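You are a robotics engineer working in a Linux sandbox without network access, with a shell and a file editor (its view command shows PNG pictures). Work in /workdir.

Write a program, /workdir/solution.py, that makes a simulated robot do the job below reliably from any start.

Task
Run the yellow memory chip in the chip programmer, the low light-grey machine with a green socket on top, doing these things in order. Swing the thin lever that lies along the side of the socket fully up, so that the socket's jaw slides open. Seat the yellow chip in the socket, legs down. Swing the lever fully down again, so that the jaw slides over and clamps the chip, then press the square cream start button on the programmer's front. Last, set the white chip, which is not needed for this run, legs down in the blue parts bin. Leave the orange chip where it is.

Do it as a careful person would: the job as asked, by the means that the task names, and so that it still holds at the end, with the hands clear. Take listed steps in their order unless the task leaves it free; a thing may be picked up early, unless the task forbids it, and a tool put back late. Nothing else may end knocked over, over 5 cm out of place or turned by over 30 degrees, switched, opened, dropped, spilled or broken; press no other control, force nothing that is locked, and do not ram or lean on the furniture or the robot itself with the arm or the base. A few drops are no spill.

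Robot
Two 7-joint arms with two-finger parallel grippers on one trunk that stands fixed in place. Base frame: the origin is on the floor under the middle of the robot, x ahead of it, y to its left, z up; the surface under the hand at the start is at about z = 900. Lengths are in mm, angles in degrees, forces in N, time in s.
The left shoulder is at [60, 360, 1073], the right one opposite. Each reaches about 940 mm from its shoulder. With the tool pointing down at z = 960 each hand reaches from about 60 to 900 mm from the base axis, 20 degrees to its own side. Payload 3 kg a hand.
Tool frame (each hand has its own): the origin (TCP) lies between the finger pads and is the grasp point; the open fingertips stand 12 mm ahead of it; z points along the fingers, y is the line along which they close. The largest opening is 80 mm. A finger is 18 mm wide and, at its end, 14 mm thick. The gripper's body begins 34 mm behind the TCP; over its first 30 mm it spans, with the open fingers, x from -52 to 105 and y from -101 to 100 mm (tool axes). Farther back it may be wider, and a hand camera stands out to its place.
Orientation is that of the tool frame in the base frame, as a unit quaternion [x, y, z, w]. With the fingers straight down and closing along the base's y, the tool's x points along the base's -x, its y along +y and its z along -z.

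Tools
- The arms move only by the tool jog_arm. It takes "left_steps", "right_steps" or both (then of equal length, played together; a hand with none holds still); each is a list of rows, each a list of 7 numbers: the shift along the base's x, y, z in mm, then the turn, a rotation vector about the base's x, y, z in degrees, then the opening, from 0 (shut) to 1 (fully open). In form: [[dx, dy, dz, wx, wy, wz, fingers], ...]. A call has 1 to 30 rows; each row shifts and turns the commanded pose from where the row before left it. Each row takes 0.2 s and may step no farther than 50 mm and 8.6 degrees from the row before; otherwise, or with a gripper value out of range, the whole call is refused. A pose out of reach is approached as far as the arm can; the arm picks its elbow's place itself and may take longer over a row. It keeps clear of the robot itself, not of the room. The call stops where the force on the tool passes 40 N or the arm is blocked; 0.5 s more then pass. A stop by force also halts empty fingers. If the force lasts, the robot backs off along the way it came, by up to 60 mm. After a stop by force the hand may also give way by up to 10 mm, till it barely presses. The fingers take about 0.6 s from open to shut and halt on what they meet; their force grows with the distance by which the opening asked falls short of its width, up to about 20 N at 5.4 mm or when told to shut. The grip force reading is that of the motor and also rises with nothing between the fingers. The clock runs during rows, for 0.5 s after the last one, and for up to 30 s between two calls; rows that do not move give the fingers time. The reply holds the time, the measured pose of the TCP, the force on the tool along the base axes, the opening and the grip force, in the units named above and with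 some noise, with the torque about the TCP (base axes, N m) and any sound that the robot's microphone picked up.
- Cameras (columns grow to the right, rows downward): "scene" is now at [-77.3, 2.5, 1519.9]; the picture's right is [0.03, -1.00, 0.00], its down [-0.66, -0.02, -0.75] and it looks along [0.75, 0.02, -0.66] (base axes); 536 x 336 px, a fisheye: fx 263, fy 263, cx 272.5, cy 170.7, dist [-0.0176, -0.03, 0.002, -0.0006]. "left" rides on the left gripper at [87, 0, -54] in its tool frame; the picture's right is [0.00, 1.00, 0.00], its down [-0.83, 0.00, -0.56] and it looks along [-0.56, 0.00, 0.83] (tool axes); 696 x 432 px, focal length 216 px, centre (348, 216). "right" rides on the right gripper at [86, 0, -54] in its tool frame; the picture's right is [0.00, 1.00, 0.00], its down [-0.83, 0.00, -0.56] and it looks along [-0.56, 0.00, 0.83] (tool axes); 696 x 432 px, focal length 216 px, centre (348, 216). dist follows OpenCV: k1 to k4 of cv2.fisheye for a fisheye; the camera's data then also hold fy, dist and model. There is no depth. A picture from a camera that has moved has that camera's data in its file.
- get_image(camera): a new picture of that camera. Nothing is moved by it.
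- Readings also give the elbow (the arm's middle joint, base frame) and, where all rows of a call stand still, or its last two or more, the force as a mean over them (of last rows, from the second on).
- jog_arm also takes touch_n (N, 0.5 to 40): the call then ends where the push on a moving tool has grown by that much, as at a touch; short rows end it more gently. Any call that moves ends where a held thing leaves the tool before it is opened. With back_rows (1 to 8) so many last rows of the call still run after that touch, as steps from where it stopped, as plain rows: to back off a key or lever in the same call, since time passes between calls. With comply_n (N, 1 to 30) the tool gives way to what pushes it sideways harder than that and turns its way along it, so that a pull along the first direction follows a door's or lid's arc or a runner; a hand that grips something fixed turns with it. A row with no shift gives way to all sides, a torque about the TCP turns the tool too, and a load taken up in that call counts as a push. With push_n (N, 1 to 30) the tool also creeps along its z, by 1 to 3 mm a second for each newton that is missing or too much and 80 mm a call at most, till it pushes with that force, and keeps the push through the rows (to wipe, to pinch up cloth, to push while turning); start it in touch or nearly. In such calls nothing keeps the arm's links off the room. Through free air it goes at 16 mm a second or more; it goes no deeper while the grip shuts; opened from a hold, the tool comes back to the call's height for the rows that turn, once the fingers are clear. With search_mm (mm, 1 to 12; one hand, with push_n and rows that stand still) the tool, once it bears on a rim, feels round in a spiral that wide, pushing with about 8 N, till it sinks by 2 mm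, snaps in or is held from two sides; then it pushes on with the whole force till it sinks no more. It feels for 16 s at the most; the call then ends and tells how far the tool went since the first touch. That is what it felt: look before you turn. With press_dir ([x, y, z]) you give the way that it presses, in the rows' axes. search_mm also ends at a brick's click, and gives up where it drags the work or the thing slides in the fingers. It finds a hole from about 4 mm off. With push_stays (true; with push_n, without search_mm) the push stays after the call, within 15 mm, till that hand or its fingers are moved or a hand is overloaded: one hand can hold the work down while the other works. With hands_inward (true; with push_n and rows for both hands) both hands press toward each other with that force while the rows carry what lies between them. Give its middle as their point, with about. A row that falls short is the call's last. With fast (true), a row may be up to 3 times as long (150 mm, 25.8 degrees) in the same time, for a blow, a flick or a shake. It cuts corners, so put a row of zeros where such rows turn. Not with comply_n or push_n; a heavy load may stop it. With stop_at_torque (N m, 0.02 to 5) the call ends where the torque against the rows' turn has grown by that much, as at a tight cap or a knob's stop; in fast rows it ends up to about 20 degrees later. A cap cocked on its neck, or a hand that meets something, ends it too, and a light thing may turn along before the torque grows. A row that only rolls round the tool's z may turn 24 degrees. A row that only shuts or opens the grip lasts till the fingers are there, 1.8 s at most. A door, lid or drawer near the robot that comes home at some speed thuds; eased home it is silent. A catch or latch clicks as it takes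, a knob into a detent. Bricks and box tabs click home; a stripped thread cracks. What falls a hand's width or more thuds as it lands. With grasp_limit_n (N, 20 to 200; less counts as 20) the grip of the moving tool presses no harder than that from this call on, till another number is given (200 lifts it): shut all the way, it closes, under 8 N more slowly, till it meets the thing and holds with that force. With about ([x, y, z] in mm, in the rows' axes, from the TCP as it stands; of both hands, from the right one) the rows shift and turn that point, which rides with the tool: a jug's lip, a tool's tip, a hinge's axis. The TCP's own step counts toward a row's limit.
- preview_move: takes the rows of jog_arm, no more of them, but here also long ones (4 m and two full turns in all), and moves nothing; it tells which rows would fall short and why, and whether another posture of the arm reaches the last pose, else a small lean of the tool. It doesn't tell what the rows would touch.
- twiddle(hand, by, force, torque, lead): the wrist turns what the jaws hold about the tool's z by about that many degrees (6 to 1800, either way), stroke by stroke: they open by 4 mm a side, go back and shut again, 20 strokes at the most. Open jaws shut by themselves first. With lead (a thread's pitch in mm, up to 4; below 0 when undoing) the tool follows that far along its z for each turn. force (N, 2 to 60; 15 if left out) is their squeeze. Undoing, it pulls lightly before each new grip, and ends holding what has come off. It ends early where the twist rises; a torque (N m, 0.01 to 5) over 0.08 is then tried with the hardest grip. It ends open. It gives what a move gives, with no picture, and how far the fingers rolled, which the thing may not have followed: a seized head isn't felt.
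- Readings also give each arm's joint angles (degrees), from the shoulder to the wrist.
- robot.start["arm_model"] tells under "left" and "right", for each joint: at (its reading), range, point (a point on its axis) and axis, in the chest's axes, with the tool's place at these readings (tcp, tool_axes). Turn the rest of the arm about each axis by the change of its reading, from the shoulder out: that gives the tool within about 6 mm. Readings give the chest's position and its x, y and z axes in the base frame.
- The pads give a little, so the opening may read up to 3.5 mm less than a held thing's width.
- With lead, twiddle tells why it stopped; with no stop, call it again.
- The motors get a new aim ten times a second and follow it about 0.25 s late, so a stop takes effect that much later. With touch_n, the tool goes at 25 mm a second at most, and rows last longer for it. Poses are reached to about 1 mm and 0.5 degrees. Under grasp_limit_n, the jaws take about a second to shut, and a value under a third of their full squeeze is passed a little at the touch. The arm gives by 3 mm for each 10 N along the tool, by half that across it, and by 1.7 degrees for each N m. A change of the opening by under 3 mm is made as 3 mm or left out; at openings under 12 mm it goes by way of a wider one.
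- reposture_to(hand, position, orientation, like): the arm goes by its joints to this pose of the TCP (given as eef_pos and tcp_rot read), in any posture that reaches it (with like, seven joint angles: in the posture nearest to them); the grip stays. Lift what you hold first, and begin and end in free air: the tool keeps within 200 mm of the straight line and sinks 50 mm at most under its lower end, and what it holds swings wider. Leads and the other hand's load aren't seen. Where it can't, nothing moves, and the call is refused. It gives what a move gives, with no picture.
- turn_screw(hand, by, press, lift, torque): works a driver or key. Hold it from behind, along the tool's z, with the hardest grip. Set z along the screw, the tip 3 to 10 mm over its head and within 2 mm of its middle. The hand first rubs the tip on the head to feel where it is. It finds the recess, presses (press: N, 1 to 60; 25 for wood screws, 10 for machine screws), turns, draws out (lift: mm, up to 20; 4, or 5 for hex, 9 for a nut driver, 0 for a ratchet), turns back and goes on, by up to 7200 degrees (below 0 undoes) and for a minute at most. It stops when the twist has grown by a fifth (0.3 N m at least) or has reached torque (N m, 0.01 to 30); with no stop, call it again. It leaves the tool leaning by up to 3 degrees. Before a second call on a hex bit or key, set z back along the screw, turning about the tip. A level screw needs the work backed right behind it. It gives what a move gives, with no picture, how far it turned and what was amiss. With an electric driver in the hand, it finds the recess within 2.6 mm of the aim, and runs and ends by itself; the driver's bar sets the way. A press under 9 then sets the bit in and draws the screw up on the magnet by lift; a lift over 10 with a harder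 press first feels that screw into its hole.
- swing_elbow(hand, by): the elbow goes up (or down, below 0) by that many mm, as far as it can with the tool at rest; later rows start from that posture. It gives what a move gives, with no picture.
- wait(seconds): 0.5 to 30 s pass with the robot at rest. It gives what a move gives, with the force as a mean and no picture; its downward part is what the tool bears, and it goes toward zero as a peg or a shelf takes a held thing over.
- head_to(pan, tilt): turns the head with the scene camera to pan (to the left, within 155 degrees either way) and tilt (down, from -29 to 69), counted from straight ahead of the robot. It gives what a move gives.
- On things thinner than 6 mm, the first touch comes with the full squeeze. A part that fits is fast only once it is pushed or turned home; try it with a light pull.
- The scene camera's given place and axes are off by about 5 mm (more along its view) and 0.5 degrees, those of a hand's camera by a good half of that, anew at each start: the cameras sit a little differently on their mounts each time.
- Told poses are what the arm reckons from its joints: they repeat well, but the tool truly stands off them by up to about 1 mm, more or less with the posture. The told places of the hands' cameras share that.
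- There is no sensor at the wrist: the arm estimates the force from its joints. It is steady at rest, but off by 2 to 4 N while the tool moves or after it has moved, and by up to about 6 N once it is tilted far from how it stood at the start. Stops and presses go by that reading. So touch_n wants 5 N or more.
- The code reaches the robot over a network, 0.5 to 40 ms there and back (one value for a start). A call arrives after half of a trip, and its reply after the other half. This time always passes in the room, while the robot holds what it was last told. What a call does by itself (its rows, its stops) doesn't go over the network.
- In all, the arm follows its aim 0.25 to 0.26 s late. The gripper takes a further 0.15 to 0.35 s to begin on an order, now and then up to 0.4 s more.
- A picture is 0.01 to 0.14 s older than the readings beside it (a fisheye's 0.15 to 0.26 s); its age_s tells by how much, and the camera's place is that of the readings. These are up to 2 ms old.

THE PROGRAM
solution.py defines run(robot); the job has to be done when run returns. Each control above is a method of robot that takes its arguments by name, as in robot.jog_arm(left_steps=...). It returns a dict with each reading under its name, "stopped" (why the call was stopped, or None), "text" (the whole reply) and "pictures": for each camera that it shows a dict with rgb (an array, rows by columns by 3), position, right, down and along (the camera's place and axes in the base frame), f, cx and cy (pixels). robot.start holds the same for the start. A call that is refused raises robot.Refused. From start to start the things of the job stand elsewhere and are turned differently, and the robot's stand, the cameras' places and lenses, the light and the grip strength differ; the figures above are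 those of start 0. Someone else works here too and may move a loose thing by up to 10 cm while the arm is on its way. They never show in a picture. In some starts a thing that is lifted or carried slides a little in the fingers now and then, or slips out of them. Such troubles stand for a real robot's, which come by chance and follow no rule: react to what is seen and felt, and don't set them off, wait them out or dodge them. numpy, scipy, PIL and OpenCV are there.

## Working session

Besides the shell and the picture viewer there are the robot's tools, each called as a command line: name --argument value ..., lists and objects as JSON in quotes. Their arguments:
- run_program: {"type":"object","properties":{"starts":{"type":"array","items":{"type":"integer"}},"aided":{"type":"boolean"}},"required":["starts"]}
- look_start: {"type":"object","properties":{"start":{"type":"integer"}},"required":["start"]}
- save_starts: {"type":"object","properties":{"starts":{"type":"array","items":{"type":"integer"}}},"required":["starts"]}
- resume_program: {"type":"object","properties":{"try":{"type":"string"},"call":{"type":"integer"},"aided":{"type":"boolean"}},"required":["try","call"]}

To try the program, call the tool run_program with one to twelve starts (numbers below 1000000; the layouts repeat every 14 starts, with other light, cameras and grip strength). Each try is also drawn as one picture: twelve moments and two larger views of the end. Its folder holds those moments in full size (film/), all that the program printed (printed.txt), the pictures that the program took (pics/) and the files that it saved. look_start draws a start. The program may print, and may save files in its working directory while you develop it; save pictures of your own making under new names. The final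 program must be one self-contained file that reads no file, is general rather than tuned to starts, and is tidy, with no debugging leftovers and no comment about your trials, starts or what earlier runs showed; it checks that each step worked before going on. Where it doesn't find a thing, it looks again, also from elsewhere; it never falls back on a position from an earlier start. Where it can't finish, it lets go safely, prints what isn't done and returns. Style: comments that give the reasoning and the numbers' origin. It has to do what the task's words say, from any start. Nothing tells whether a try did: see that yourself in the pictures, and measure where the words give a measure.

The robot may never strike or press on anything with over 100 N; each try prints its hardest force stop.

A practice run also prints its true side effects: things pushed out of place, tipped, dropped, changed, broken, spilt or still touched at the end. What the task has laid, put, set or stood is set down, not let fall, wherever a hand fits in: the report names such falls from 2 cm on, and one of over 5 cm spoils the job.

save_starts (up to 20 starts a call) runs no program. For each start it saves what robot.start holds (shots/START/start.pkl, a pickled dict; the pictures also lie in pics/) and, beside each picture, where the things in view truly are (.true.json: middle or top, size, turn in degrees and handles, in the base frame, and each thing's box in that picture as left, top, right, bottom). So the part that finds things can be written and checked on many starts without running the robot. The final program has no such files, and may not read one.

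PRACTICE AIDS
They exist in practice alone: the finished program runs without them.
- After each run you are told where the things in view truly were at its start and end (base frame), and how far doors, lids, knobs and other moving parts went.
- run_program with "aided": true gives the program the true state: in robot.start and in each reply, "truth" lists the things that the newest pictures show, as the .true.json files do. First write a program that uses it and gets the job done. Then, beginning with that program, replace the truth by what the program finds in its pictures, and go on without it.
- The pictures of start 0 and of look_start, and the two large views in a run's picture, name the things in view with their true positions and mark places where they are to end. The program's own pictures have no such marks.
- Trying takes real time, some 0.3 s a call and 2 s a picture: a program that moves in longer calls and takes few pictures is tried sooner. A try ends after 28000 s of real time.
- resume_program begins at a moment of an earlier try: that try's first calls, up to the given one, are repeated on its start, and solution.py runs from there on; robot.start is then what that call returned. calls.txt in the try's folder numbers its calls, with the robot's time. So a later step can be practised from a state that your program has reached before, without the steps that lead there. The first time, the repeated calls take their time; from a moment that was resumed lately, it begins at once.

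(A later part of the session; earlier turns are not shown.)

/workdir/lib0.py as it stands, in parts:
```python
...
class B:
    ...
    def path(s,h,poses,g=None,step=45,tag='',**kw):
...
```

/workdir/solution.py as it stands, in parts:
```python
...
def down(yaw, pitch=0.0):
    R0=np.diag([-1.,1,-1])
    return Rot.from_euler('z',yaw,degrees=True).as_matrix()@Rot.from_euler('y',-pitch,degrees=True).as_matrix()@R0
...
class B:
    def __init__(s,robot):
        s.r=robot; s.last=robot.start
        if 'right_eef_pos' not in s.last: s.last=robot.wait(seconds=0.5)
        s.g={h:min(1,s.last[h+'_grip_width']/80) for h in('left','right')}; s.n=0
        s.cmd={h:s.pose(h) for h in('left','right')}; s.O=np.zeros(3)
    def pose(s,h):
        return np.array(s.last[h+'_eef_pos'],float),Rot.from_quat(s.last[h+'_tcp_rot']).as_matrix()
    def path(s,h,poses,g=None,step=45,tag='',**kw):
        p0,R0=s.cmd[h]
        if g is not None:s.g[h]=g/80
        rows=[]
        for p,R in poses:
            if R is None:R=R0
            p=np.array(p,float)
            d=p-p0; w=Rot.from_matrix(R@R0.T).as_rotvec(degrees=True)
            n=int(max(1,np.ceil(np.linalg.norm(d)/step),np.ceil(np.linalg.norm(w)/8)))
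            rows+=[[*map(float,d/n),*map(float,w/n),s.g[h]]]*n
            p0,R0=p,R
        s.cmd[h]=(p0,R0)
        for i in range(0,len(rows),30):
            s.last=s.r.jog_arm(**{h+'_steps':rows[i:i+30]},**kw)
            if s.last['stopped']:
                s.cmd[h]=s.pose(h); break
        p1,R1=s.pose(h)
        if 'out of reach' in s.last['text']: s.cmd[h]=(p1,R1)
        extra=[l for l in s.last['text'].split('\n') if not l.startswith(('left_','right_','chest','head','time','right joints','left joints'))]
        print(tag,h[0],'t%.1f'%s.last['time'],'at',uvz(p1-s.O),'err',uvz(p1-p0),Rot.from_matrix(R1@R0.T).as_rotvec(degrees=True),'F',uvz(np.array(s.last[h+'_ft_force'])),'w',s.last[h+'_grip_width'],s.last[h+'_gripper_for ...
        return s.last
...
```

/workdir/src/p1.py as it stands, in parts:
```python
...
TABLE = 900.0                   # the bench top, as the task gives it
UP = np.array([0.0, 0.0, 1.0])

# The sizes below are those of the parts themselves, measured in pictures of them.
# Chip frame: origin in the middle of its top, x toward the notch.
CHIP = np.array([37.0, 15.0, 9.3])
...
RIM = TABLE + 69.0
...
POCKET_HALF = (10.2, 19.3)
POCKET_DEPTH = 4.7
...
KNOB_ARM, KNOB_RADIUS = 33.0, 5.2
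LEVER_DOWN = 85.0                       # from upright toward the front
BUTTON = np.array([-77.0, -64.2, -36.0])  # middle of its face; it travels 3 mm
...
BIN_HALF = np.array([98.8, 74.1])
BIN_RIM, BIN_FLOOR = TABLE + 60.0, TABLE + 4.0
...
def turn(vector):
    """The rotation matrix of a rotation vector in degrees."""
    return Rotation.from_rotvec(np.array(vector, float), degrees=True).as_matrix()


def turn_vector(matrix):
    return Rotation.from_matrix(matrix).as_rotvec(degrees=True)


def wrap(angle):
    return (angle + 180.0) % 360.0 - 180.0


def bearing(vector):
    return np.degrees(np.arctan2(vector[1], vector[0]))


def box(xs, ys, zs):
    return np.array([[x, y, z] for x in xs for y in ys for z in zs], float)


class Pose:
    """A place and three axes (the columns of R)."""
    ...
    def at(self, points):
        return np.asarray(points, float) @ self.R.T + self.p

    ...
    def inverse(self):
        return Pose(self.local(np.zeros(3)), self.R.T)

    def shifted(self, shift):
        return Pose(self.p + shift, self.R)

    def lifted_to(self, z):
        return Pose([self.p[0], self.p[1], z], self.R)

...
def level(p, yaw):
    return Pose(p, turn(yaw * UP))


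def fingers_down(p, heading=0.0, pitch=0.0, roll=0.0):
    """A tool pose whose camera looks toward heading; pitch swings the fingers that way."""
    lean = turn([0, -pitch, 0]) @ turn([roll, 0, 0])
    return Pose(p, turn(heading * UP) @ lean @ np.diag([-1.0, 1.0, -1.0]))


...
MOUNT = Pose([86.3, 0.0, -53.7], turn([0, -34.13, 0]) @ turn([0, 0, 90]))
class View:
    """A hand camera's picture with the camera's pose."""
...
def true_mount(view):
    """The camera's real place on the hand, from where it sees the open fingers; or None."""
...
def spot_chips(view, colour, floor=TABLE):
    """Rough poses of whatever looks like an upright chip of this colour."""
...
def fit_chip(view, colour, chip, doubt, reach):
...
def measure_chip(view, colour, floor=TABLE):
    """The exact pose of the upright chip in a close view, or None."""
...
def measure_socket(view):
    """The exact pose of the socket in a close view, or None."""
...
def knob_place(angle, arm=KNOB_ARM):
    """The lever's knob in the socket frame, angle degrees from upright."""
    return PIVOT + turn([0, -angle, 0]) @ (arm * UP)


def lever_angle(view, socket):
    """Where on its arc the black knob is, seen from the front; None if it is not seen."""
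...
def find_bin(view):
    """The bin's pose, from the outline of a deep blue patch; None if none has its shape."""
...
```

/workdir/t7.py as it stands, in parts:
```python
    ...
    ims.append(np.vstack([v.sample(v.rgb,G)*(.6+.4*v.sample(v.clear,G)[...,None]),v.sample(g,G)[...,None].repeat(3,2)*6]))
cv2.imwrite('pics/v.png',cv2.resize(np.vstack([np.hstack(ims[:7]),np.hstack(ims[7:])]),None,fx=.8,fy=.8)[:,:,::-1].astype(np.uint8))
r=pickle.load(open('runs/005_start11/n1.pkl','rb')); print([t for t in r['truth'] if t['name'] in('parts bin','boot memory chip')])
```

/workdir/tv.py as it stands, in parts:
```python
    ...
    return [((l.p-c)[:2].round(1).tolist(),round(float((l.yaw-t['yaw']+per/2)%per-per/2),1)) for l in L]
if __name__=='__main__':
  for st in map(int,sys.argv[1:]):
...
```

```bash
cd /workdir/src; cat > p2.py <<'E'


# ---------------------------------------------------------------- the arms

class Trouble(Exception):
    """A step cannot be finished."""


class Arm:
    """One arm, moved by whole poses. It keeps track of the pose that it was told."""

    def __init__(self, robot, side):
        self.robot, self.side, self.reply = robot, side, robot.start
        self.outward = 1 if side == "left" else -1
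        self.shoulder = np.array([60.0, 360.0 * self.outward, 0.0])
        self.aim, self.opening, self.mount = self.pose, min(self.width, 80.0), None

    @property
    def pose(self):
        return Pose(self.reply[self.side + "_eef_pos"],
                    Rotation.from_quat(self.reply[self.side + "_tcp_rot"]).as_matrix())

    @property
    def width(self):
        return self.reply[self.side + "_grip_width"]

    def facing(self, point):
        """The heading from the shoulder to a point; the wrist is at ease with it."""
        return bearing(point - self.shoulder)

    def wrist_angle(self, pose):
        """The last joint's angle at a pose, on the turn that its range (-209 to 119) holds."""
        heading = bearing(pose.R[:, 1]) - 90
        return wrap(self.outward * (heading - self.facing(pose.p)) + 45) - 45

    def rows(self, targets, step):
        rows, start = [], self.aim
        for end in targets:
            # The turn about the vertical goes the way that the wrist's range allows.
            spin = (self.facing(end.p) - self.facing(start.p)
                    + self.outward * (self.wrist_angle(end) - self.wrist_angle(start)))
            lean = turn_vector(end.R @ start.R.T @ turn(-spin * UP))
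            count = int(max(np.linalg.norm(end.p - start.p) / step,
                            (abs(spin) + np.linalg.norm(lean)) / 8.0)) + 1
            axes = [turn(lean * t) @ turn(spin * t * UP) for t in np.linspace(0, 1, count + 1)]
            rows += [[*((end.p - start.p) / count).tolist(), *turn_vector(b @ a.T).tolist(),
                      self.opening / 80.0] for a, b in zip(axes, axes[1:])]
            start = end
        return rows

    def move(self, *targets, step=45.0, **options):
        """Moves through the targets. False if it was stopped or fell short."""
        rows = self.rows(targets, step)
        for first in range(0, len(rows), 30):
            self.reply = self.robot.jog_arm(**{self.side + "_steps": rows[first:first + 30]},
                                            **options)
            if self.reply["stopped"] or "out of reach" in self.reply["text"]:
                self.aim = self.pose   # the robot has dropped its commanded pose
                return False
        self.aim = targets[-1]
        return True

    def go(self, *targets, step=45.0):
        """A move through free air, which has to arrive."""
        # A second try begins from the pose that the robot fell back to.
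        if not (self.move(*targets, step=step) or self.move(targets[-1], step=step)):
            raise Trouble("the arm did not reach its pose")

    def feel(self, *targets, force=5.0, step=1.0):
        """A slow move that ends at a touch. True if it touched."""
        return not self.move(*targets, step=step, touch_n=force)

    def can_reach(self, *targets):
        """Whether the arm gets through the targets, with 12 degrees to spare at the wrist."""
        if any(abs(self.wrist_angle(pose) + 45) > 152 for pose in targets):
            return False
        rows = self.rows(targets, 150.0)
        # The preview takes 30 rows, but long ones, so short ones are joined.
        joined = []
        for part in np.array_split(np.array(rows), min(len(rows), 30)):
            axes = np.eye(3)
            for row in part:
                axes = turn(row[3:6]) @ axes
            joined.append([*part[:, :3].sum(0).tolist(), *turn_vector(axes).tolist(), rows[0][6]])
        try:
            preview = self.robot.preview_move(**{self.side + "_steps": joined})
        except self.robot.Refused:
            return False
        return "fall short" not in preview["text"]

    def grip(self, opening):
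        self.opening = opening
        self.move(self.aim)

    def rise_to(self, z):
        if self.aim.p[2] < z - 1:
            self.go(self.aim.lifted_to(z))

    def view(self, picture):
        if self.mount is None and self.width > 75:
            self.mount = true_mount(View(picture, self.pose, self.width))
        return View(picture, self.pose, self.width, self.mount or MOUNT)

    def look(self):
        # The arm settles for a moment after a move, and the picture lags the readings.
        self.reply = self.robot.wait(seconds=0.5)
        return self.view(self.robot.get_image(camera=self.side)["pictures"][self.side])


# ---------------------------------------------------------------- the job

# Heights of the tool. The fingertips are 12 mm lower, the hand's body 34 mm higher.
HIGH = TABLE + 230.0      # the fingertips pass over every machine
CARRY = TABLE + 110.0     # a held chip passes over the bin, the hand's body over the machines
# The fingers reach this far down the chip's sides: any deeper, and the socket's rim
# would stop them before the chip is in the pocket.
BITE = 5.0
FINGERTIP = 12.0


def clears_bin(tool, bin_pose):
    """Whether the hand at this pose stays 7 mm away from the bin."""
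    if bin_pose is None:
        return True
    parts = np.vstack([box((-14, 14), np.linspace(-101, 101, 21), (-34, -44)),   # body
                       box((-52, -30), (-18, 18), [-44]),                        # block behind it
                       box((80, 100), (-18, 18), [-47]),                         # camera
                       box((-10, 10), (-42, -20, 0, 20, 42), (12, -10))])        # fingers
    local = bin_pose.local(tool.at(parts))
    outside = (np.abs(local[:, :2]) - BIN_HALF).max(1)
    return not np.any((local[:, 2] < 3) & (np.abs(outside + 3) < 10))


class Job:
    def __init__(self, robot):
        self.left, self.arm = Arm(robot, "left"), Arm(robot, "right")
        self.overviews = [arm.view(robot.start["pictures"][arm.side])
                          for arm in (self.left, self.arm)]
        self.socket = self.bin = None

    # ------------------------------------------------------------ getting about

    def travel(self, target):
        """Takes the empty hand to a pose: over the machines, unless it is close by."""
        arm = self.arm
        near = np.linalg.norm((target.p - arm.aim.p)[:2]) < 130
        z = max(arm.aim.p[2], target.p[2]) if near else max(HIGH, target.p[2])
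        arm.rise_to(z)
        arm.go(target.lifted_to(z))
        if z > target.p[2] + 1:
            arm.go(target)

    def look_from(self, point, z, heading=None):
        """A picture of a point from the nearest pose over it that the arm reaches."""
        arm = self.arm
        outward = turn(arm.facing(point) * UP)[:, 0]
        for shift in (0, 50, -50, 100, -100):
            pose = fingers_down(point + shift * outward,
                                arm.facing(point) if heading is None else heading).lifted_to(z)
            distance = np.linalg.norm((pose.p - arm.shoulder)[:2])
            if 290 < distance < 830 and arm.can_reach(pose):
                self.travel(pose)
                return arm.look()
        return None

    def wide_views(self):
        """The overviews at hand, newest first, then new ones from a fan of places."""
        yield from self.overviews[::-1]
        for radius, heading in ((330, 0), (330, 45), (560, 35), (560, 0), (560, -35), (330, -45)):
            self.travel(fingers_down(self.arm.shoulder + turn(heading * UP)[:, 0] * radius,
                                     heading).lifted_to(HIGH + 50))
            self.overviews.append(self.arm.look())
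            yield self.overviews[-1]

    def find(self, spot, measure, z, by_own_heading=False):
        """Spots a thing from afar and measures it from close by; None if it is nowhere."""
        visited = []
        for wide in self.wide_views():
            for rough in spot(wide):
                if any(np.linalg.norm(rough.p - place) < 20 for place in visited):
                    continue
                visited.append(rough.p)
                heading = rough.yaw if by_own_heading else None
                exact = self.close_look(rough.p, measure, z, heading)
                if exact is None:
                    # It may have been moved since: a look from higher up shows where to.
                    view = self.look_from(rough.p, HIGH + 30)
                    for again in spot(view)[:1] if view else []:
                        exact = self.close_look(again.p, measure, z, heading)
                if exact is not None:
                    return exact
        return None

    def close_look(self, point, measure, z, heading):
        view = self.look_from(point, z, heading)
        return view and measure(view)

    # ------------------------------------------------------------ the programmer

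    def find_socket(self):
        self.socket = self.find(spot_sockets, measure_socket, RIM + 85, by_own_heading=True)
        if self.socket is None:
            raise Trouble("the socket was not found")

    def look_at_socket(self, pose):
        """Measures the socket anew from a pose in its frame: the programmer stands loose."""
        for _ in range(3):
            wanted = self.socket @ pose
            self.travel(wanted)
            view = self.arm.look()
            socket = measure_socket(view)
            if socket is None:
                self.find_socket()
                continue
            self.socket = socket
            if np.linalg.norm((socket @ pose).p - wanted.p) < 12:
                return view
        raise Trouble("the socket could not be measured")

    def read_lever(self):
        self.arm.opening = 80.0
        for aside in (-20, -40):
            view = self.look_at_socket(fingers_down([-5, aside, 68]))
            angle = lever_angle(view, self.socket)
            if angle is not None:
                return angle
        raise Trouble("the lever was not seen")

    def swing_lever(self, start, end):
        """Takes the knob between the fingertips and leads it along its arc."""
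        arm = self.arm

        def at_knob(angle):
            # The tool stands 6.5 mm over the knob, so that the fingertips miss the lid.
            return self.socket @ fingers_down(knob_place(angle) + 6.5 * UP)

        arm.opening = 26.0
        arm.go(at_knob(start).lifted_to(RIM + 68))
        arm.go(at_knob(start).shifted(14 * UP))
        if not arm.feel(at_knob(start), step=3.0, force=8.0):
            arm.grip(0.0)
            if arm.width > KNOB_RADIUS:
                angles = np.linspace(start, end, int(abs(end - start) / 5) + 2)[1:]
                arm.move(*map(at_knob, angles))
            arm.grip(26.0)
        arm.rise_to(RIM + 68)

    def push_lever_up(self, angle, force):
        """The knob rolls in the grip and lags; shut fingers push it the last degrees."""
        arm = self.arm

        def before_knob(angle, gap):
            return self.socket @ fingers_down(knob_place(angle) + [-14.2 - gap, 0, 10])

        arm.opening = 0.0
        arm.go(before_knob(angle, 5).lifted_to(RIM + 68))
        arm.go(before_knob(angle, 5))
        arm.feel(before_knob(0, -1.5), force=force)
        arm.go(before_knob(0, 6))
        arm.rise_to(RIM + 68)

    def push_lever_down(self, angle, force):
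        """Shut fingers press the knob the last degrees, where a grip would meet the lid."""
        arm = self.arm

        def over_knob(angle, gap):
            return self.socket @ fingers_down(knob_place(angle) + (FINGERTIP + KNOB_RADIUS + gap) * UP)

        arm.opening = 0.0
        arm.go(over_knob(angle, 5).lifted_to(RIM + 68))
        arm.go(over_knob(angle, 5))
        arm.feel(over_knob(LEVER_DOWN, -2.5), force=force)
        arm.rise_to(RIM + 68)

    def set_lever(self, up):
        goal = 0.0 if up else LEVER_DOWN
        angle, force = self.read_lever(), 6.0
        for _ in range(5):
            if abs(angle - goal) > 18:
                self.swing_lever(angle, 0.0 if up else LEVER_DOWN - 5)
                angle = self.read_lever()
            if abs(angle - goal) <= 18:
                (self.push_lever_up if up else self.push_lever_down)(angle, force)
                angle, force = self.read_lever(), force + 4
                # The knob's picture tells its angle to about 3 degrees.
                if (angle - goal) * (1 if up else -1) < 3:
                    return
        raise Trouble("the lever did not go fully " + ("up" if up else "down"))

    def press_button(self):
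        arm = self.arm

        def pressing(depth):
            # Pitched 25 degrees, the shut fingers lead with an edge and the hand's body
            # stays over the lid.
            return self.socket @ fingers_down(BUTTON + [depth, 0, 0], 0, 25) @ Pose([9, 0, -FINGERTIP])

        arm.opening = 0.0
        arm.go(pressing(-25).lifted_to(RIM + 68))
        arm.go(pressing(-25))
        arm.go(pressing(-5))
        clicked = False
        for depth, force in ((4.5, 8.0), (6.5, 15.0), (9.0, 25.0)):
            arm.feel(pressing(depth), force=force)
            clicked = "click" in arm.reply["text"]
            if clicked:
                break
        arm.go(pressing(-25))
        arm.rise_to(RIM + 68)
        if not clicked:
            raise Trouble("the start button did not click")

    # ------------------------------------------------------------ chips

    def find_chip(self, colour):
        chip = self.find(lambda view: spot_chips(view, colour),
                         lambda view: self.note_bin(view) and measure_chip(view, colour), CARRY + 30)
        if chip is None:
            raise Trouble(f"the {colour} chip was not found")
        return chip

    def note_bin(self, view):
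        self.bin = find_bin(view) or self.bin
        return True

    def grasps(self, chip, turns, leans):
        """Reachable tool poses on the chip, turned against it by one of the turns."""
        arm = self.arm
        for pitch, roll in leans:
            # A leaning hand is held higher, or its lower finger would meet the bench.
            rise = 0.22 * abs(roll) + 0.05 * abs(pitch)
            poses = [chip @ fingers_down([0, 0, -BITE + rise], heading, pitch, roll)
                     @ Pose([0, 0, -FINGERTIP]) for heading in turns]
            for pose in sorted(poses, key=lambda pose: abs(arm.wrist_angle(pose) + 45)):
                if clears_bin(pose, self.bin) and arm.can_reach(pose.lifted_to(CARRY), pose):
                    yield pose

    def take(self, colour, chip, grasp):
        """Grips the chip and lifts it. Returns its pose in the tool frame, or None."""
        arm = self.arm
        arm.opening = 80.0
        self.travel(grasp.lifted_to(max(grasp.p[2] + 50, BIN_RIM + 20)))
        # A last look, in case someone has moved it.
        floor = chip.p[2] - CHIP[2]
        now = measure_chip(arm.look(), colour, floor)
        if now is None or np.linalg.norm(now.p - chip.p) > 5 or abs(wrap(now.yaw - chip.yaw)) > 6:
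            return None
        grasp = now @ chip.inverse() @ grasp
        across = np.abs(now.R[:, :2].T @ grasp.R[:, 1]) @ CHIP[:2]
        arm.opening = across + 12
        arm.go(grasp.lifted_to(arm.aim.p[2]))
        if not arm.feel(grasp.shifted(8 * UP), step=5.0, force=8.0) and not arm.feel(grasp, step=2.0, force=8.0):
            arm.grip(0.0)
            # The pads give, so the opening may read up to 3.5 mm under the width.
            if across - 5 < arm.width < across + 3:
                held = arm.pose.inverse() @ now
                arm.go(arm.aim.lifted_to(max(CARRY, grasp.p[2] + 50)), step=20.0)
                if self.holding():
                    return held
            arm.grip(across + 12)
        arm.rise_to(CARRY)
        return None

    def holding(self):
        return self.arm.width > 6

    def set_down(self, held, chip):
        """Lowers the held chip to a pose, by touch, and lets go. False if it met something."""
        arm = self.arm
        tool = chip @ held.inverse()
        arm.go(tool.lifted_to(max(arm.aim.p[2], CARRY)), step=30.0)
        if self.holding() and not arm.feel(tool.shifted(9 * UP), step=5.0, force=8.0):
            arm.feel(tool.shifted(-2 * UP))
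        arrived = self.holding() and arm.pose.p[2] < tool.p[2] + 9
        if arrived:
            arm.grip(arm.width + 12)
        arm.rise_to(CARRY)
        return arrived

    def measure_held(self, held, view):
        """Where the yellow chip sits in the fingers now; it may have slid."""
        fits = [fit_chip(view, "yellow", view.tool @ held.shifted([slid, 0, 0]),
                         [6, 0.5, 1.0, 2, 8, 1.5], 6) for slid in (0, -4, 4, -8, 8)]
        chip, shares = max(fits, key=lambda fit: fit[1].mean())
        return view.tool.inverse() @ chip if shares.mean() > 0.7 else None

    def insert(self, held):
        """Puts the held chip into the pocket. False if it is still in the hand or lost."""
        arm = self.arm

        def tool_at(gap, height, tilt):
            """The chip's left end this far from the left wall and over the rim, and dipped."""
            # The lid says NOTCH RIGHT.
            end = Pose([0, POCKET_HALF[1] - gap, height], turn([-tilt, 0, 0]) @ turn(-90 * UP))
            return self.socket @ end @ Pose([CHIP[0] / 2, 0, CHIP[2]]) @ held.inverse()

        # From 50 mm up the chip hides nothing of the socket. The hand turns while it is
        # still in front of the machines.
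        over = self.socket.inverse() @ tool_at(0.8, 48, 0)
        if np.linalg.norm((arm.aim.p - self.socket.p)[:2]) > 100:
            arm.go((self.socket @ over.shifted([-220, 0, 0])).lifted_to(CARRY), step=30.0)
            arm.go(self.socket @ over, step=30.0)
        if not self.holding():
            return False
        view = self.look_at_socket(over)
        held = self.holding() and self.measure_held(held, view)
        if not held:
            return False
        # The pocket is only 1.6 mm longer than the chip. So one end dips in well short of
        # its wall and slides up to it, and then the other end comes down.
        arm.go(tool_at(3, 7, 8))
        if arm.feel(tool_at(3, -2.5, 8)):
            arm.rise_to(RIM + 68)
            return False
        arm.move(tool_at(-0.3, -2.5, 8), tool_at(-0.3, -2.5, 4), tool_at(-0.3, -2.5, 2), tool_at(-0.3, -2.5, 0), step=1.0)
        arm.feel(tool_at(0.6, -POCKET_DEPTH - 2, 0))
        arm.grip(CHIP[1] + 10)
        arm.rise_to(RIM + 68)
        return True

    def chip_in_socket(self):
        """The yellow chip's pose in the socket frame, or None if it is not there."""
        self.arm.opening = 80.0
        view = self.look_at_socket(self.socket.inverse() @ self.arm.aim)
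        seated = self.socket @ level([0, 0, CHIP[2] - POCKET_DEPTH], -90)
        chip, shares = fit_chip(view, "yellow", seated, [2, 2, 1.5, 3, 6, 3], 6)
        return self.socket.inverse() @ chip if shares.mean() > 0.7 else None

    def seat_yellow(self):
        for _ in range(4):
            chip = self.find_chip("yellow")
            grasp = next(self.grasps(chip, (0, 180), [(0, 0)]), None)
            if grasp is None:
                raise Trouble("no grasp")
            held = self.take("yellow", chip, grasp)
            if held and self.insert(held):
                chip = self.chip_in_socket()
                return
        raise Trouble("the yellow chip is not seated")

    def bin_white(self):
        arm = self.arm
        for _ in range(4):
            arm.opening = 80.0
            chip = self.find_chip("white")
            grasp = next(self.grasps(chip, (0, 180, 90, 270), [(0, 0)]), None)
            if grasp is None:
                raise Trouble("no grasp")
            held = self.take("white", chip, grasp)
            if not held:
                continue
            for _ in range(2):
                # The hand is longer than the bin, and fits into it only along a diagonal.
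                poses = [self.bin @ fingers_down(np.zeros(3), heading) for heading in (57, 123, 237, 303)]
                tool = min(poses, key=lambda pose: abs(arm.wrist_angle(pose) - arm.wrist_angle(arm.aim)) + 1000 * (abs(arm.wrist_angle(pose) + 45) > 140))
                arm.go(tool.lifted_to(CARRY + 30), step=30.0)
                self.note_bin(arm.look())
            chip = tool @ held
            if self.set_down(held, level([chip.p[0], chip.p[1], BIN_FLOOR + CHIP[2]], chip.yaw)):
                arm.opening = 80.0
                arm.go(arm.aim.lifted_to(CARRY + 10))
                if measure_chip(arm.look(), "white", BIN_FLOOR):
                    return
        raise Trouble("the white chip is not in the bin")

    def run(self):
        self.left.go(fingers_down(self.left.shoulder + [480, -20, HIGH + 70]))
        for view in self.overviews:
            self.note_bin(view)
        self.find_socket()
        self.set_lever(up=True)
        self.seat_yellow()
        self.set_lever(up=False)
        self.press_button()
        self.bin_white()
        self.arm.rise_to(HIGH)


def run(robot):
    try:
        Job(robot).run()
    except Trouble as trouble:
        print("Not done:", trouble)
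E
cat > dbg.py <<'E'


# ======== development only
import pickle as _pk, traceback as _tb, sys as _sys, time as _time
np.set_printoptions(precision=1, suppress=True, linewidth=200)
_S = dict(n=0, job=None, f=None)
def _log(*a):
    if _S['f'] is None: _S['f'] = open('log.txt', 'w')
    print(*a, file=_S['f'], flush=True)
def _who():
    return '<'.join(f.name for f in _tb.extract_stack()[-3::-1][:5] if f.name not in ('go', 'move', 'feel', 'w', 'run', '_run', '<module>', '_move', '_look'))[:40]
def _fmt(x):
    if isinstance(x, Pose): return '%s yaw %.1f tilt %.1f' % (x.p, x.yaw, x.tilt)
    if isinstance(x, (tuple, list)): return '(' + ', '.join(map(_fmt, x)) + ')'
    if isinstance(x, np.ndarray): return np.array2string(x, precision=2)
    if isinstance(x, View): return 'view'
    return str(x)
_mv = Arm.move
def _move(self, *t, **k):
    ok = _mv(self, *t, **k); r = self.reply; P = self.pose; j = _S['job']
    loc = j.socket.local(P.p) if j and j.socket and np.linalg.norm(P.p - j.socket.p) < 160 else P.p
    heard = [l for l in r['text'].split('\n') if 'heard' in l or 'reach' in l or 'left the' in l]
    _log('  m t%.1f' % r['time'], _who(), loc, 'err', P.p - t[-1].p, '%.1f' % np.linalg.norm(turn_vector(P.R @ t[-1].R.T)), 'F', np.array(r[self.side + '_ft_force']), 'w', self.width, 'j7 %.0f/%.0f' % (r[self.side + '_joint angles'][6], self.wrist_angle(P)), (r['stopped'] or '')[:90], [h[:110] for h in heard] or '')
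    return ok
Arm.move = _move
def _look(self):
    self.reply = self.robot.wait(seconds=0.5); r = self.robot.get_image(camera=self.side); v = self.view(r['pictures'][self.side])
    _S['n'] += 1; n = 'v%02d' % _S['n']
    _pk.dump(dict(picture=r['pictures'][self.side], tool=(v.tool.p, v.tool.R), opening=v.opening, mount=((self.mount or MOUNT).p, (self.mount or MOUNT).R), truth=r.get('truth'), who=_who()), open(n + '.pkl', 'wb'))
    _log(n, _who())
    for t in r.get('truth') or []:
        if t['name'] == 'socket lever': _log('      T lever', t['now'])
        if t['name'] in ('boot memory chip', 'blank memory chip') and np.linalg.norm(t['centre'] - v.tool.p) < 200: _log('      T', t['name'][:5], t['centre'], t['yaw'], t['tilt'], t['foot_top_z'], 'in tool', v.tool.local(t['centre']))
        if t['name'] in ('chip socket', 'parts bin') and np.linalg.norm(t['top'] - v.tool.p) < 250: _log('      T', t['name'], t['top'], t['yaw'])
    return v
Arm.look = _look
def _spy(owner, name):
    f = owner[name] if isinstance(owner, dict) else getattr(owner, name)
    def w(*a, **k):
        r = f(*a, **k); _log('    >', name, _fmt(r)); return r
    if isinstance(owner, dict): owner[name] = w
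    else: setattr(owner, name, w)
for _n in ('measure_socket', 'measure_chip', 'lever_angle', 'find_bin'): _spy(globals(), _n)
for _n in ('measure_held', 'chip_in_socket', 'take', 'insert', 'set_down'):
    if hasattr(Job, _n): _spy(Job, _n)
_ji = Job.__init__
def _init(self, robot):
    _S['job'] = None; _ji(self, robot); _S['job'] = self
Job.__init__ = _init
_pb = Job.press_button
def _press(self):
    _pb(self); self.arm.opening = 80.0
    self.arm.go(self.socket @ fingers_down([-130, 0, 68])); self.arm.look()
Job.press_button = _press
_run = run
def run(robot):
    _S.update(n=0, job=None, f=None)
    try: _run(robot)
    except Exception: _log(_tb.format_exc()); raise
    _log('END cpu %.0f' % _time.process_time())
E
cd ..; cat > build.sh <<'E'
#!/bin/bash
# build.sh [dbg]
cd /workdir; cat src/p1.py src/p2.py > solution.py; [ -n "$1" ] && cat src/dbg.py >> solution.py; python -m py_compile solution.py && echo built
E
chmod +x build.sh; ./build.sh dbg
```

```text
built
```

run_program --starts '[0]' --aided true

```text
start 0: the program ran to its end; ended at 150 s after 118 calls; force stops 0; side effects: none; picture: runs/007_start0/film.png
truly, at the start (base frame, mm): boot memory chip middle [363.0, -279.0, 905.0], turned -100.0 degrees; chip socket top [743.0, -671.0, 964.0], turned -135.0 degrees; chip programmer start button middle [645.0, -664.0, 933.0], slid to -0.0 (shut 0.0, open 3.0); blank memory chip middle [658.0, 21.0, 905.0], turned -45.0 degrees; parts bin top [577.0, -169.0, 904.0], turned 12.0 degrees; rechargeable cell middle [261.0, -692.0, 907.0], turned -135.0 degrees; air nozzle middle [343.0, -746.0, 913.0], turned -135.0 degrees; rechargeable cell middle [288.0, -718.0, 907.0], turned -135.0 degrees; test memory chip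 middle [619.0, -343.0, 905.0], turned -135.0 degrees; cell charger start button middle [525.0, -806.0, 933.0], slid to -0.0 (shut 0.0, open 3.0); air nozzle middle [308.0, -781.0, 913.0], turned -135.0 degrees; chip eraser start button middle [755.0, -463.0, 933.0], slid to -0.0 (shut 0.0, open 3.0); socket jaw middle [749.0, -678.0, 967.0], slid to 4.3 (shut 0.0, open 4.0); cell charger middle [605.0, -816.0, 934.0], turned -45.0 degrees; resistor substrate middle [795.0, -251.0, 909.0], turned -135.0 degrees
truly, at the end (base frame, mm): chip socket top [743.0, -672.0, 964.0], turned -135.0 degrees; blank memory chip middle [578.0, -171.0, 909.0], turned -21.0 degrees; parts bin top [577.0, -169.0, 904.0], turned 12.0 degrees; test memory chip middle [619.0, -343.0, 905.0], turned -135.0 degrees; resistor substrate middle [795.0, -251.0, 909.0], turned -135.0 degrees; resistor substrate middle [840.0, -206.0, 909.0], turned -135.0 degrees; black work tray top [863.0, -184.0, 903.0], turned -135.0 degrees; resistor substrate middle [885.0, -161.0, 909.0], turned -135.0 degrees; chip eraser start button middle [755.0, -463.0, 933.0], slid to -0.0 (shut 0.0, open 3.0); resistance tester start button middle [907.0, -311.0, 933.0], slid to -0.0 (shut 0.0, open 3.0); resistor substrate middle [931.0, -116.0, 909.0], turned -135.0 degrees; eraser drawer middle [840.0, -465.0, 973.0], slid to 0.0 (shut 0.0, open 115.0)
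truly, parts that move: chip programmer start button slides from 0 (shut) to 3 (open) mm: -0 at the start, -0 to 3 on the way, -0 at the end; cell charger start button slides from 0 (shut) to 3 (open) mm: -0 at the start, -0 to -0 on the way, -0 at the end; chip eraser start button slides from 0 (shut) to 3 (open) mm: -0 at the start, -0 to -0 on the way, -0 at the end; socket jaw slides from 0 (shut) to 4 (open) mm: 4.3 at the start, -0 to 4.3 on the way, 4.3 at the end; eraser drawer slides from 0 (shut) to 115 (open) mm: 0 at the start, 0 to 0 on the way, 0 at the end; socket lever turns from 0 (shut) to 85 (open) degrees: 85 at the start, -0 to 85 on the way, 84.9 at the end; trim stage start button slides from 0 (shut) to 3 (open) mm: -0 at the start, -0 to -0 on the way, -0 at the end; resistance tester start button slides from 0 (shut) to 3 (open) mm: -0 at the start, -0 to -0 on the way, -0 at the end
```

```bash
cd /workdir; grep -v '^  m' runs/007_start0/log.txt | cut -c1-150; grep '^  m' runs/007_start0/log.txt | grep -E 'insert|push|swing|press|set_down|take' | cut -c1-200 | sed 's/<[a-z_<]*//'
```

```text
    > find_bin [ 578.6 -171.4  960. ] yaw 11.9 tilt 0.0
    > find_bin [ 580.9 -169.5  960. ] yaw 12.0 tilt 0.0
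v01 look_from<close_look<find<find_socket
      T lever 85.0
      T chip socket [743.0, -671.0, 964.0] -135.0
    > measure_socket [ 742.9 -671.7  969.1] yaw -45.0 tilt 0.0
v02 look_at_socket<read_lever<set_lever
      T lever 85.0
      T chip socket [743.0, -671.0, 964.0] -135.0
    > measure_socket [ 742.4 -671.9  969. ] yaw -45.0 tilt 0.0
    > lever_angle 89.5
v03 look_at_socket<read_lever<set_lever
      T lever 1.6
      T chip socket [742.0, -672.0, 964.0] -135.0
    > measure_socket [ 742.2 -672.   969.1] yaw -44.7 tilt 0.0
    > lever_angle -1.0
v04 look_at_socket<read_lever<set_lever
      T lever 0.0
      T chip socket [742.0, -672.0, 964.0] -135.0
    > measure_socket [ 742.7 -672.   968.8] yaw -44.8 tilt 0.0
    > lever_angle -3.0
v05 look_from<close_look<find<find_chip<seat
      T boot  [363.0, -279.0, 905.0] -100.0 0 [900.0, 909.0] in tool [  2.    1.1 134.5]
    > find_bin [ 580.8 -168.6  960. ] yaw 12.4 tilt 0.0
    > measure_chip [ 363.3 -279.2  909.3] yaw -100.5 tilt 0.0
v06 take<seat_yellow
      T boot  [363.0, -279.0, 905.0] -100.0 0 [900.0, 909.0] in tool [-0.1  0.1 74.8]
    > measure_chip [ 362.8 -278.8  909.2] yaw -100.5 tilt 0.0
    > take [0.5 0.3 7.3] yaw -0.1 tilt 0.2
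v07 look_at_socket<insert<seat_yellow
      T lever 0.0
      T boot  [743.0, -672.0, 1020.0] -135.0 0 [1016.0, 1025.0] in tool [ 0.7 -0.4 13.8]
      T chip socket [742.0, -672.0, 964.0] -135.0
    > measure_socket [ 742.4 -671.8  969.3] yaw -44.8 tilt 0.0
    > measure_held [1.5 0.  7.8] yaw 0.0 tilt 0.7
    > insert True
v08 look_at_socket<chip_in_socket<seat_yello
      T lever 0.0
      T boot  [743.0, -671.0, 969.0] -135.0 0 [964.0, 973.0] in tool [ 1.4  0.5 68.9]
      T chip socket [742.0, -672.0, 964.0] -135.0
    > measure_socket [ 747.9 -677.6  969.5] yaw -44.9 tilt 0.0
    > chip_in_socket None
v09 look_at_socket<read_lever<set_lever
      T lever 0.0
      T boot  [743.0, -671.0, 969.0] -135.0 0 [964.0, 973.0] in tool [ 3.4 20.4 69.1]
      T chip socket [742.0, -672.0, 964.0] -135.0
    > measure_socket [ 742.5 -672.   969. ] yaw -45.0 tilt 0.0
    > lever_angle -2.5
v10 look_at_socket<read_lever<set_lever
      T lever 79.3
      T boot  [741.0, -670.0, 969.0] -135.0 0 [964.0, 973.0] in tool [-2.6 20.1 68.5]
      T chip socket [742.0, -672.0, 964.0] -135.0
    > measure_socket [ 742.3 -671.8  969.1] yaw -44.9 tilt 0.0
    > lever_angle 82.5
v11 look_at_socket<read_lever<set_lever
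      T lever 85.0
      T boot  [741.0, -670.0, 969.0] -135.0 0 [964.0, 973.0] in tool [-2.2 21.3 67.6]
      T chip socket [742.0, -672.0, 964.0] -135.0
    > measure_socket [ 742.2 -671.9  969.1] yaw -44.7 tilt 0.0
    > lever_angle 89.5
v12 _press
      T lever 84.9
      T boot  [742.0, -670.0, 969.0] -135.0 0 [964.0, 973.0] in tool [-127.2    2.8   69.3]
      T chip socket [743.0, -672.0, 964.0] -135.0
v13 look_from<close_look<find<find_chip<bin_
      T blank [658.0, 21.0, 905.0] -45.0 0 [900.0, 909.0] in tool [  1.    1.5 135.6]
      T parts bin [577.0, -169.0, 904.0] 12.0
    > find_bin None
    > measure_chip [658.2  21.5 909.3] yaw -45.1 tilt 0.0
v14 take<bin_white
      T blank [658.0, 21.0, 905.0] -45.0 0 [900.0, 909.0] in tool [ 0.2  0.3 74.8]
      T parts bin [577.0, -169.0, 904.0] 12.0
    > measure_chip [657.7  21.7 909.3] yaw -45.0 tilt 0.0
    > take [0.3 0.3 8. ] yaw -90.4 tilt 0.3
v15 bin_white
      T blank [581.0, -169.0, 1028.0] -21.0 0 [1023.0, 1032.0] in tool [ 0.1  0.6 12.3]
      T parts bin [577.0, -169.0, 904.0] 12.0
    > find_bin [ 577.4 -170.2  960. ] yaw 12.2 tilt 0.0
v16 bin_white
      T blank [578.0, -171.0, 1028.0] -21.0 0 [1023.0, 1032.0] in tool [ 0.5 -0.1 12.2]
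      T parts bin [577.0, -169.0, 904.0] 12.0
    > find_bin [ 577.4 -170.4  960. ] yaw 12.2 tilt 0.0
    > set_down True
v17 bin_white
      T blank [578.0, -171.0, 909.0] -21.0 0 [904.0, 913.0] in tool [  0.1   0.6 111.2]
      T parts bin [577.0, -169.0, 904.0] 12.0
    > measure_chip [ 577.9 -171.3  913.4] yaw -20.7 tilt 0.0
END cpu 9
  m t13.7 swing_lever [-33.9 -41.4  67.6] err [-0.7  0.6 -0.4] 0.2 F [1.1 0.5 0.3] w 25.6 j7 17/18  
  m t14.6 swing_lever [-33.4 -40.9  21.5] err [ 0.   0.6 -0.3] 0.2 F [1.3 1.7 3. ] w 25.6 j7 17/18  
  m t16.1 swing_lever [-33.6 -41.1   7.8] err [-0.3  0.6  0. ] 0.2 F [1.4 0.7 1. ] w 25.6 j7 17/18  
  m t17.2 grip [-33.6 -40.9   7.8] err [-0.1  0.7  0. ] 0.2 F [1.1 1.7 1.2] w 9.4 j7 17/18  
  m t21.4 swing_lever [ -0.2 -41.   39.4] err [ 0.1  0.4 -1.1] 0.2 F [ 0.8  4.  -1.1] w 9.8 j7 16/17  
  m t22.5 grip [  0.  -41.2  39.8] err [ 0.1  0.  -0.7] 0.2 F [0.7 1.7 1. ] w 25.8 j7 16/17  
  m t23.2 rise_to [ -0.2 -41.   67.1] err [ 0.1  0.3 -0.9] 0.2 F [0.3 0.1 0.9] w 25.8 j7 16/17  
  m t27.1 push_lever_up [-19.1 -41.4  67.2] err [-0.4  0.3 -0.7] 0.2 F [0.1 1.3 0.7] w 0.0 j7 16/18  
  m t27.8 push_lever_up [-19.1 -41.5  43.4] err [-0.5  0.2 -0.6] 0.2 F [1.1 1.8 0.8] w 0.0 j7 16/18  
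  m t29.6 push_lever_up [-14.3 -41.2  43.5] err [-1.   1.2 -0.5] 0.2 F [-3.3  3.4  1.1] w 0.0 j7 16/18  
  m t30.3 push_lever_up [-19.7 -41.5  43.4] err [ 0.2 -0.5 -0.6] 0.1 F [0.4 1.  1.6] w 0.0 j7 16/18  
  m t31.0 rise_to [-20.  -41.5  66.8] err [-0.  -0.3 -1.1] 0.1 F [1.  1.2 0.5] w 0.0 j7 16/18  
  m t44.8 travel [ 363.3 -279.2 1039.4] err [-0.   0.  -0.6] 0.2 F [0.7 0.8 0.8] w 79.4 j7 -66/-65  
  m t45.7 travel [ 363.3 -279.1  979.9] err [-0.   0.1 -0.1] 0.2 F [ 0.8 -0.8  1.2] w 79.4 j7 -65/-65  
  m t48.4 take [ 363.3 -279.1  979.8] err [ 0.5 -0.3 -0.2] 0.2 F [ 0.5 -0.1  2. ] w 26.8 j7 -65/-65  
  m t51.4 take [ 362.9 -278.5  924.6] err [0.1 0.3 0.4] 0.2 F [-0.3  2.1  1. ] w 26.8 j7 -65/-64  
  m t52.9 take [ 363.2 -278.4  916.5] err [0.4 0.4 0.3] 0.2 F [-0.3  1.   1.4] w 26.8 j7 -65/-64  
  m t54.0 grip [ 363.2 -278.4  916.5] err [0.4 0.4 0.3] 0.2 F [-0.2  0.9  1.2] w 14.6 j7 -65/-64  
  m t55.5 take [ 363.  -278.4 1010.5] err [0.2 0.4 0.5] 0.3 F [1.8 0.4 0.4] w 14.6 j7 -65/-64  
  m t58.2 insert [ 587.5 -515.8 1010.6] err [0.2 0.9 0.6] 0.3 F [0.9 1.6 0.4] w 14.6 j7 -62/-61  
  m t60.5 insert [-0.4  1.2 65. ] err [-0.   1.   0.5] 0.1 F [2.6 1.8 1.3] w 14.6 j7 -74/-70  
  m t61.2 travel [-0.2  1.  65. ] err [-0.   0.7  0.5] 0.1 F [2.3 1.4 1.1] w 14.6 j7 -74/-70  
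  m t64.1 insert [-0.7  2.1 25.7] err [-0.4  0.6 -0.6] 0.4 F [ 1.2  1.2 -0.6] w 14.6 j7 -70/-69  
  m t67.4 insert [-0.7  2.6 18. ] err [0.  0.9 1.2] 0.4 F [1.7 1.2 1.6] w 14.6 j7 -70/-69  
  m t69.5 insert [ 0.   2.  15.1] err [-0.4 -0.5  0.5] 0.2 F [-1.5 -1.7  1.6] w 14.6 j7 -74/-69  
  m t71.0 insert [-0.4  1.6 12.5] err [-0.4  0.2  2.1] 0.2 F [-1.5 -0.8  2.6] w 14.6 j7 -74/-69  
  m t72.6 grip [-0.5  1.6 12.5] err [-0.5  0.2  2.1] 0.2 F [2.  1.3 0.6] w 24.6 j7 -74/-69  
  m t73.5 rise_to [ 0.1  2.9 68.5] err [0.9 0.7 0.8] 0.2 F [ 1.9  1.2 -0.1] w 24.6 j7 -73/-69  
  m t81.3 swing_lever [  1.1 -40.3  68.4] err [0.5 1.  0.4] 0.2 F [0.6 0.3 0.7] w 26.4 j7 9/17  
  m t82.1 swing_lever [  1.4 -40.6  55. ] err [0.5 0.6 0.6] 0.2 F [ 0.6 -0.1  0.9] w 26.4 j7 9/17  
  m t83.6 swing_lever [  1.6 -40.6  40.9] err [0.6 0.4 0.5] 0.2 F [0.5 0.2 1.3] w 26.4 j7 9/17  
  m t84.7 grip [  1.5 -40.8  40.8] err [0.4 0.3 0.4] 0.3 F [-0.4  0.4  1.1] w 9.6 j7 9/17  
  m t88.6 swing_lever [-32.  -41.   13.8] err [ 0.5 -0.1  0.6] 0.3 F [-2.  -1.2  1.9] w 9.6 j7 8/18  
  m t89.5 grip [-32.3 -40.5  13.6] err [0.7 0.4 0.4] 0.3 F [ 0.5 -0.6  1. ] w 25.6 j7 8/18  
  m t90.4 rise_to [-31.9 -40.9  67.9] err [ 0.7 -0.1 -0.1] 0.3 F [1.4 1.3 0.6] w 25.6 j7 9/18  
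  m t94.1 push_lever_down [-32.7 -40.4  68.2] err [0.6 0.6 0.3] 0.4 F [0.7 0.4 1.9] w 0.0 j7 9/18  
  m t95.0 push_lever_down [-32.4 -40.5  28.3] err [0.8 0.3 0.8] 0.3 F [1.9 0.7 0.6] w 0.0 j7 9/18  
  m t97.7 push_lever_down [-32.6 -40.2  21.5] err [0.9 0.5 3. ] 0.3 F [-0.5  2.2  1.5] w 0.0 j7 8/18 stopped in row 9 (right hand): the force on the tool changed by as much as was asked; the
  m t98.6 rise_to [-32.1 -41.2  68.1] err [-0.3 -1.   0.2] 0.1 F [ 1.1  1.6 -0.1] w 0.0 j7 9/18  
  m t102.3 press_button [-115.5  -64.7   67.8] err [-0.5 -0.2 -0.1] 0.5 F [ 2.9  0.6 -0.3] w 0.0 j7 27/18  
  m t103.4 press_button [-115.   -65.1  -28.7] err [-0.4 -0.8  0.2] 0.4 F [ 2.7  0.8 -0.8] w 0.0 j7 21/19  
  m t104.2 press_button [-95.2 -65.  -28.6] err [-0.6 -0.6  0.3] 0.2 F [ 1.7  1.4 -0.4] w 0.0 j7 19/18  
  m t106.7 press_button [-87.1 -64.3 -28.8] err [-1.1  0.9  0.1] 0.2 F [-2.1  5.7 -0.1] w 0.0 j7 18/18  ['heard: click']
  m t107.4 press_button [-114.6  -64.7  -29.7] err [ 0.1 -0.8 -0.8] 0.4 F [ 3.6 -0.1 -0.4] w 0.0 j7 22/18  
  m t108.5 rise_to [-115.4  -64.3   67.5] err [-0.2  0.  -0.4] 0.3 F [2.1 0.9 0.6] w 0.0 j7 27/19  
  m t109.8 _press [-129.2   -0.9   68.4] err [-0.1 -1.2  0.4] 0.5 F [0.5 0.2 0.5] w 80.0 j7 18/24  
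  m t119.8 travel [ 658.5   21.6 1040.5] err [0.3 0.1 0.5] 0.5 F [0.1 1.7 0.5] w 80.0 j7 -13/-12  
  m t120.8 travel [658.8  21.3 979.8] err [ 0.6 -0.2 -0.2] 0.5 F [1.3 1.  0. ] w 80.0 j7 -13/-12  
  m t123.4 take [658.3  21.4 979.7] err [ 0.6 -0.3 -0.3] 0.6 F [ 0.8  0.8 -0.2] w 49.0 j7 -13/-12  
  m t126.3 take [658.   21.3 925. ] err [ 0.3 -0.4  0.7] 0.6 F [-0.3  0.7  0.7] w 49.0 j7 -14/-12  
  m t127.8 take [658.2  21.8 917.1] err [0.5 0.1 0.8] 0.6 F [0.8 0.7 0.8] w 49.0 j7 -14/-12  
  m t129.5 grip [658.1  21.7 917.3] err [0.4 0.  1. ] 0.5 F [-0.4  1.9  0.7] w 36.0 j7 -14/-12  
  m t131.0 take [ 658.2   21.4 1010.6] err [ 0.5 -0.3  0.6] 0.5 F [1.3 1.8 0.7] w 36.0 j7 -13/-12  
  m t136.5 set_down [ 578.  -170.5 1040.2] err [ 0.6 -0.3  0.2] 0.3 F [ 1.4  1.4 -0.2] w 36.0 j7 -49/-49  
  m t141.4 set_down [ 578.5 -170.7  930.6] err [ 1.1 -0.5  0.3] 0.3 F [1.7 0.5 0.3] w 36.0 j7 -50/-49  
  m t144.6 set_down [ 577.8 -170.8  921.3] err [ 0.4 -0.6  2. ] 0.3 F [2.2 1.  3. ] w 36.0 j7 -50/-49 stopped in row 12 (right hand): the force on the tool changed by as much as was asked; t
  m t145.5 grip [ 577.8 -170.8  921.3] err [0. 0. 0.] 0.0 F [2.1 1.1 2.8] w 48.0 j7 -50/-49  
  m t146.4 rise_to [ 577.8 -171.1 1009.6] err [ 0.  -0.3 -0.4] 0.1 F [0.4 0.4 1. ] w 48.0 j7 -49/-49  
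```

View /workdir/runs/007_start0/film.png

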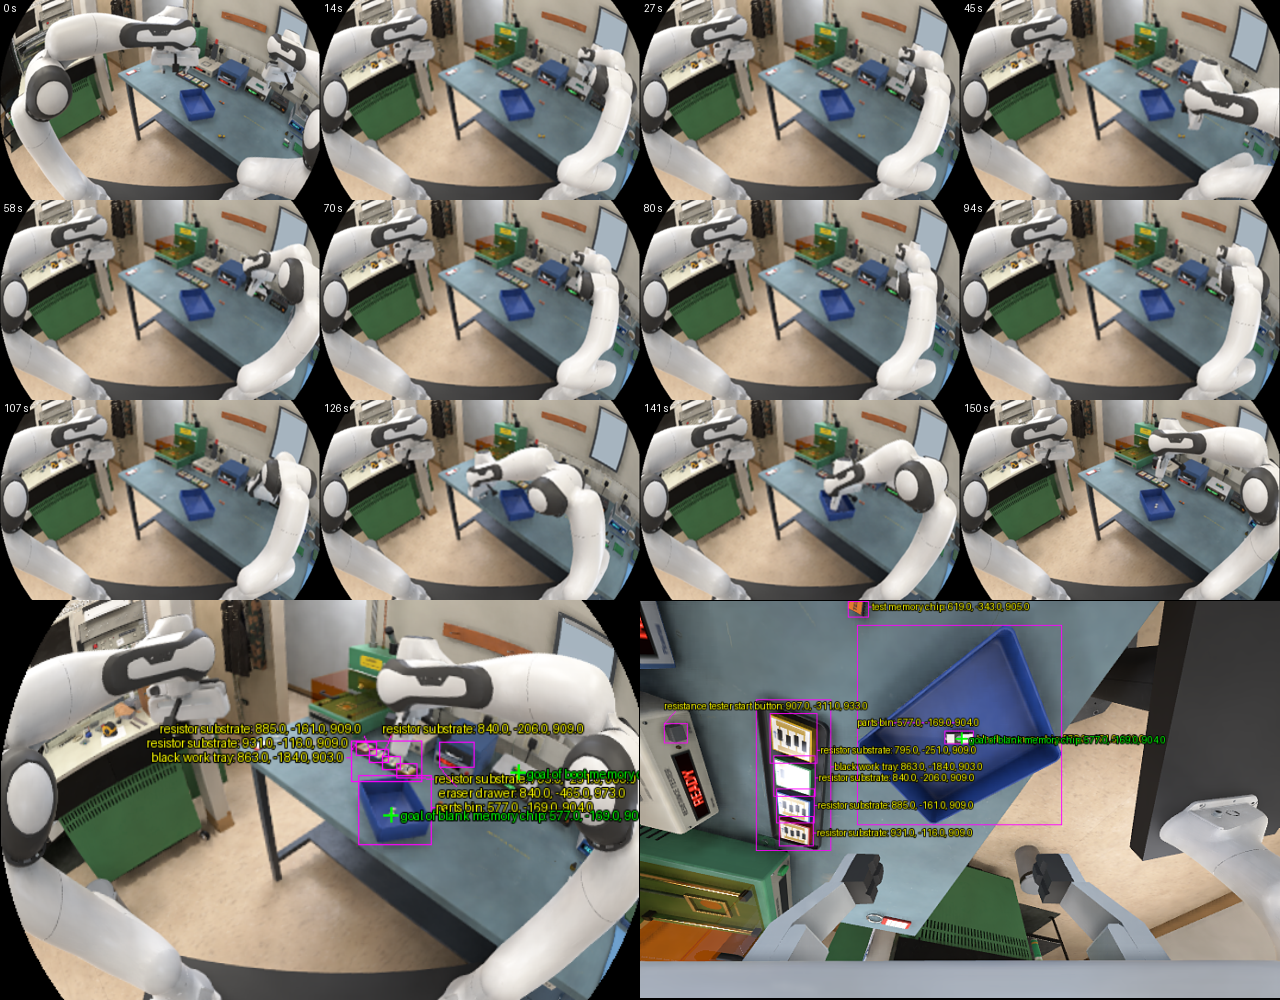

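```bash
cd /workdir; cat > vv.py <<'E'
import sys,pickle
sys.path.insert(0,'src')
from p1 import *
np.set_printoptions(precision=1,suppress=True,linewidth=200)
def load(f):
    d=pickle.load(open(f,'rb')); v=View(d['picture'],Pose(*d['tool']),d['opening'],Pose(*d['mount'])); v.truth={t['name']:t for t in d['truth'] or []}; v.who=d['who']; return v
if __name__=='__main__':
    # vv.py cols scale crop(0/1) run:n,n ...
    cols,sc,crop=int(sys.argv[1]),float(sys.argv[2]),int(sys.argv[3]); ims=[]
    import glob
    for a in sys.argv[4:]:
        r,ns=a.split(':')
        for n in ns.split(','):
            v=load(glob.glob(f'runs/{r}*/v{int(n):02d}.pkl')[0]); im=v.rgb[::-1,::-1,::-1].astype(np.uint8)
            if crop: im=im[40:300,198:498]
            im=cv2.resize(im,None,fx=sc,fy=sc,interpolation=cv2.INTER_CUBIC); cv2.putText(im,f'{r} {n}',(5,20),0,.6,(0,255,255),2); ims.append(im)
    while len(ims)%cols: ims.append(ims[0]*0)
    cv2.imwrite('pics/v.png',np.vstack([np.hstack(ims[i:i+cols]) for i in range(0,len(ims),cols)]))
E
python vv.py 3 1.9 1 007:2,4,7,8,11,12
```

```text
(no output)
```

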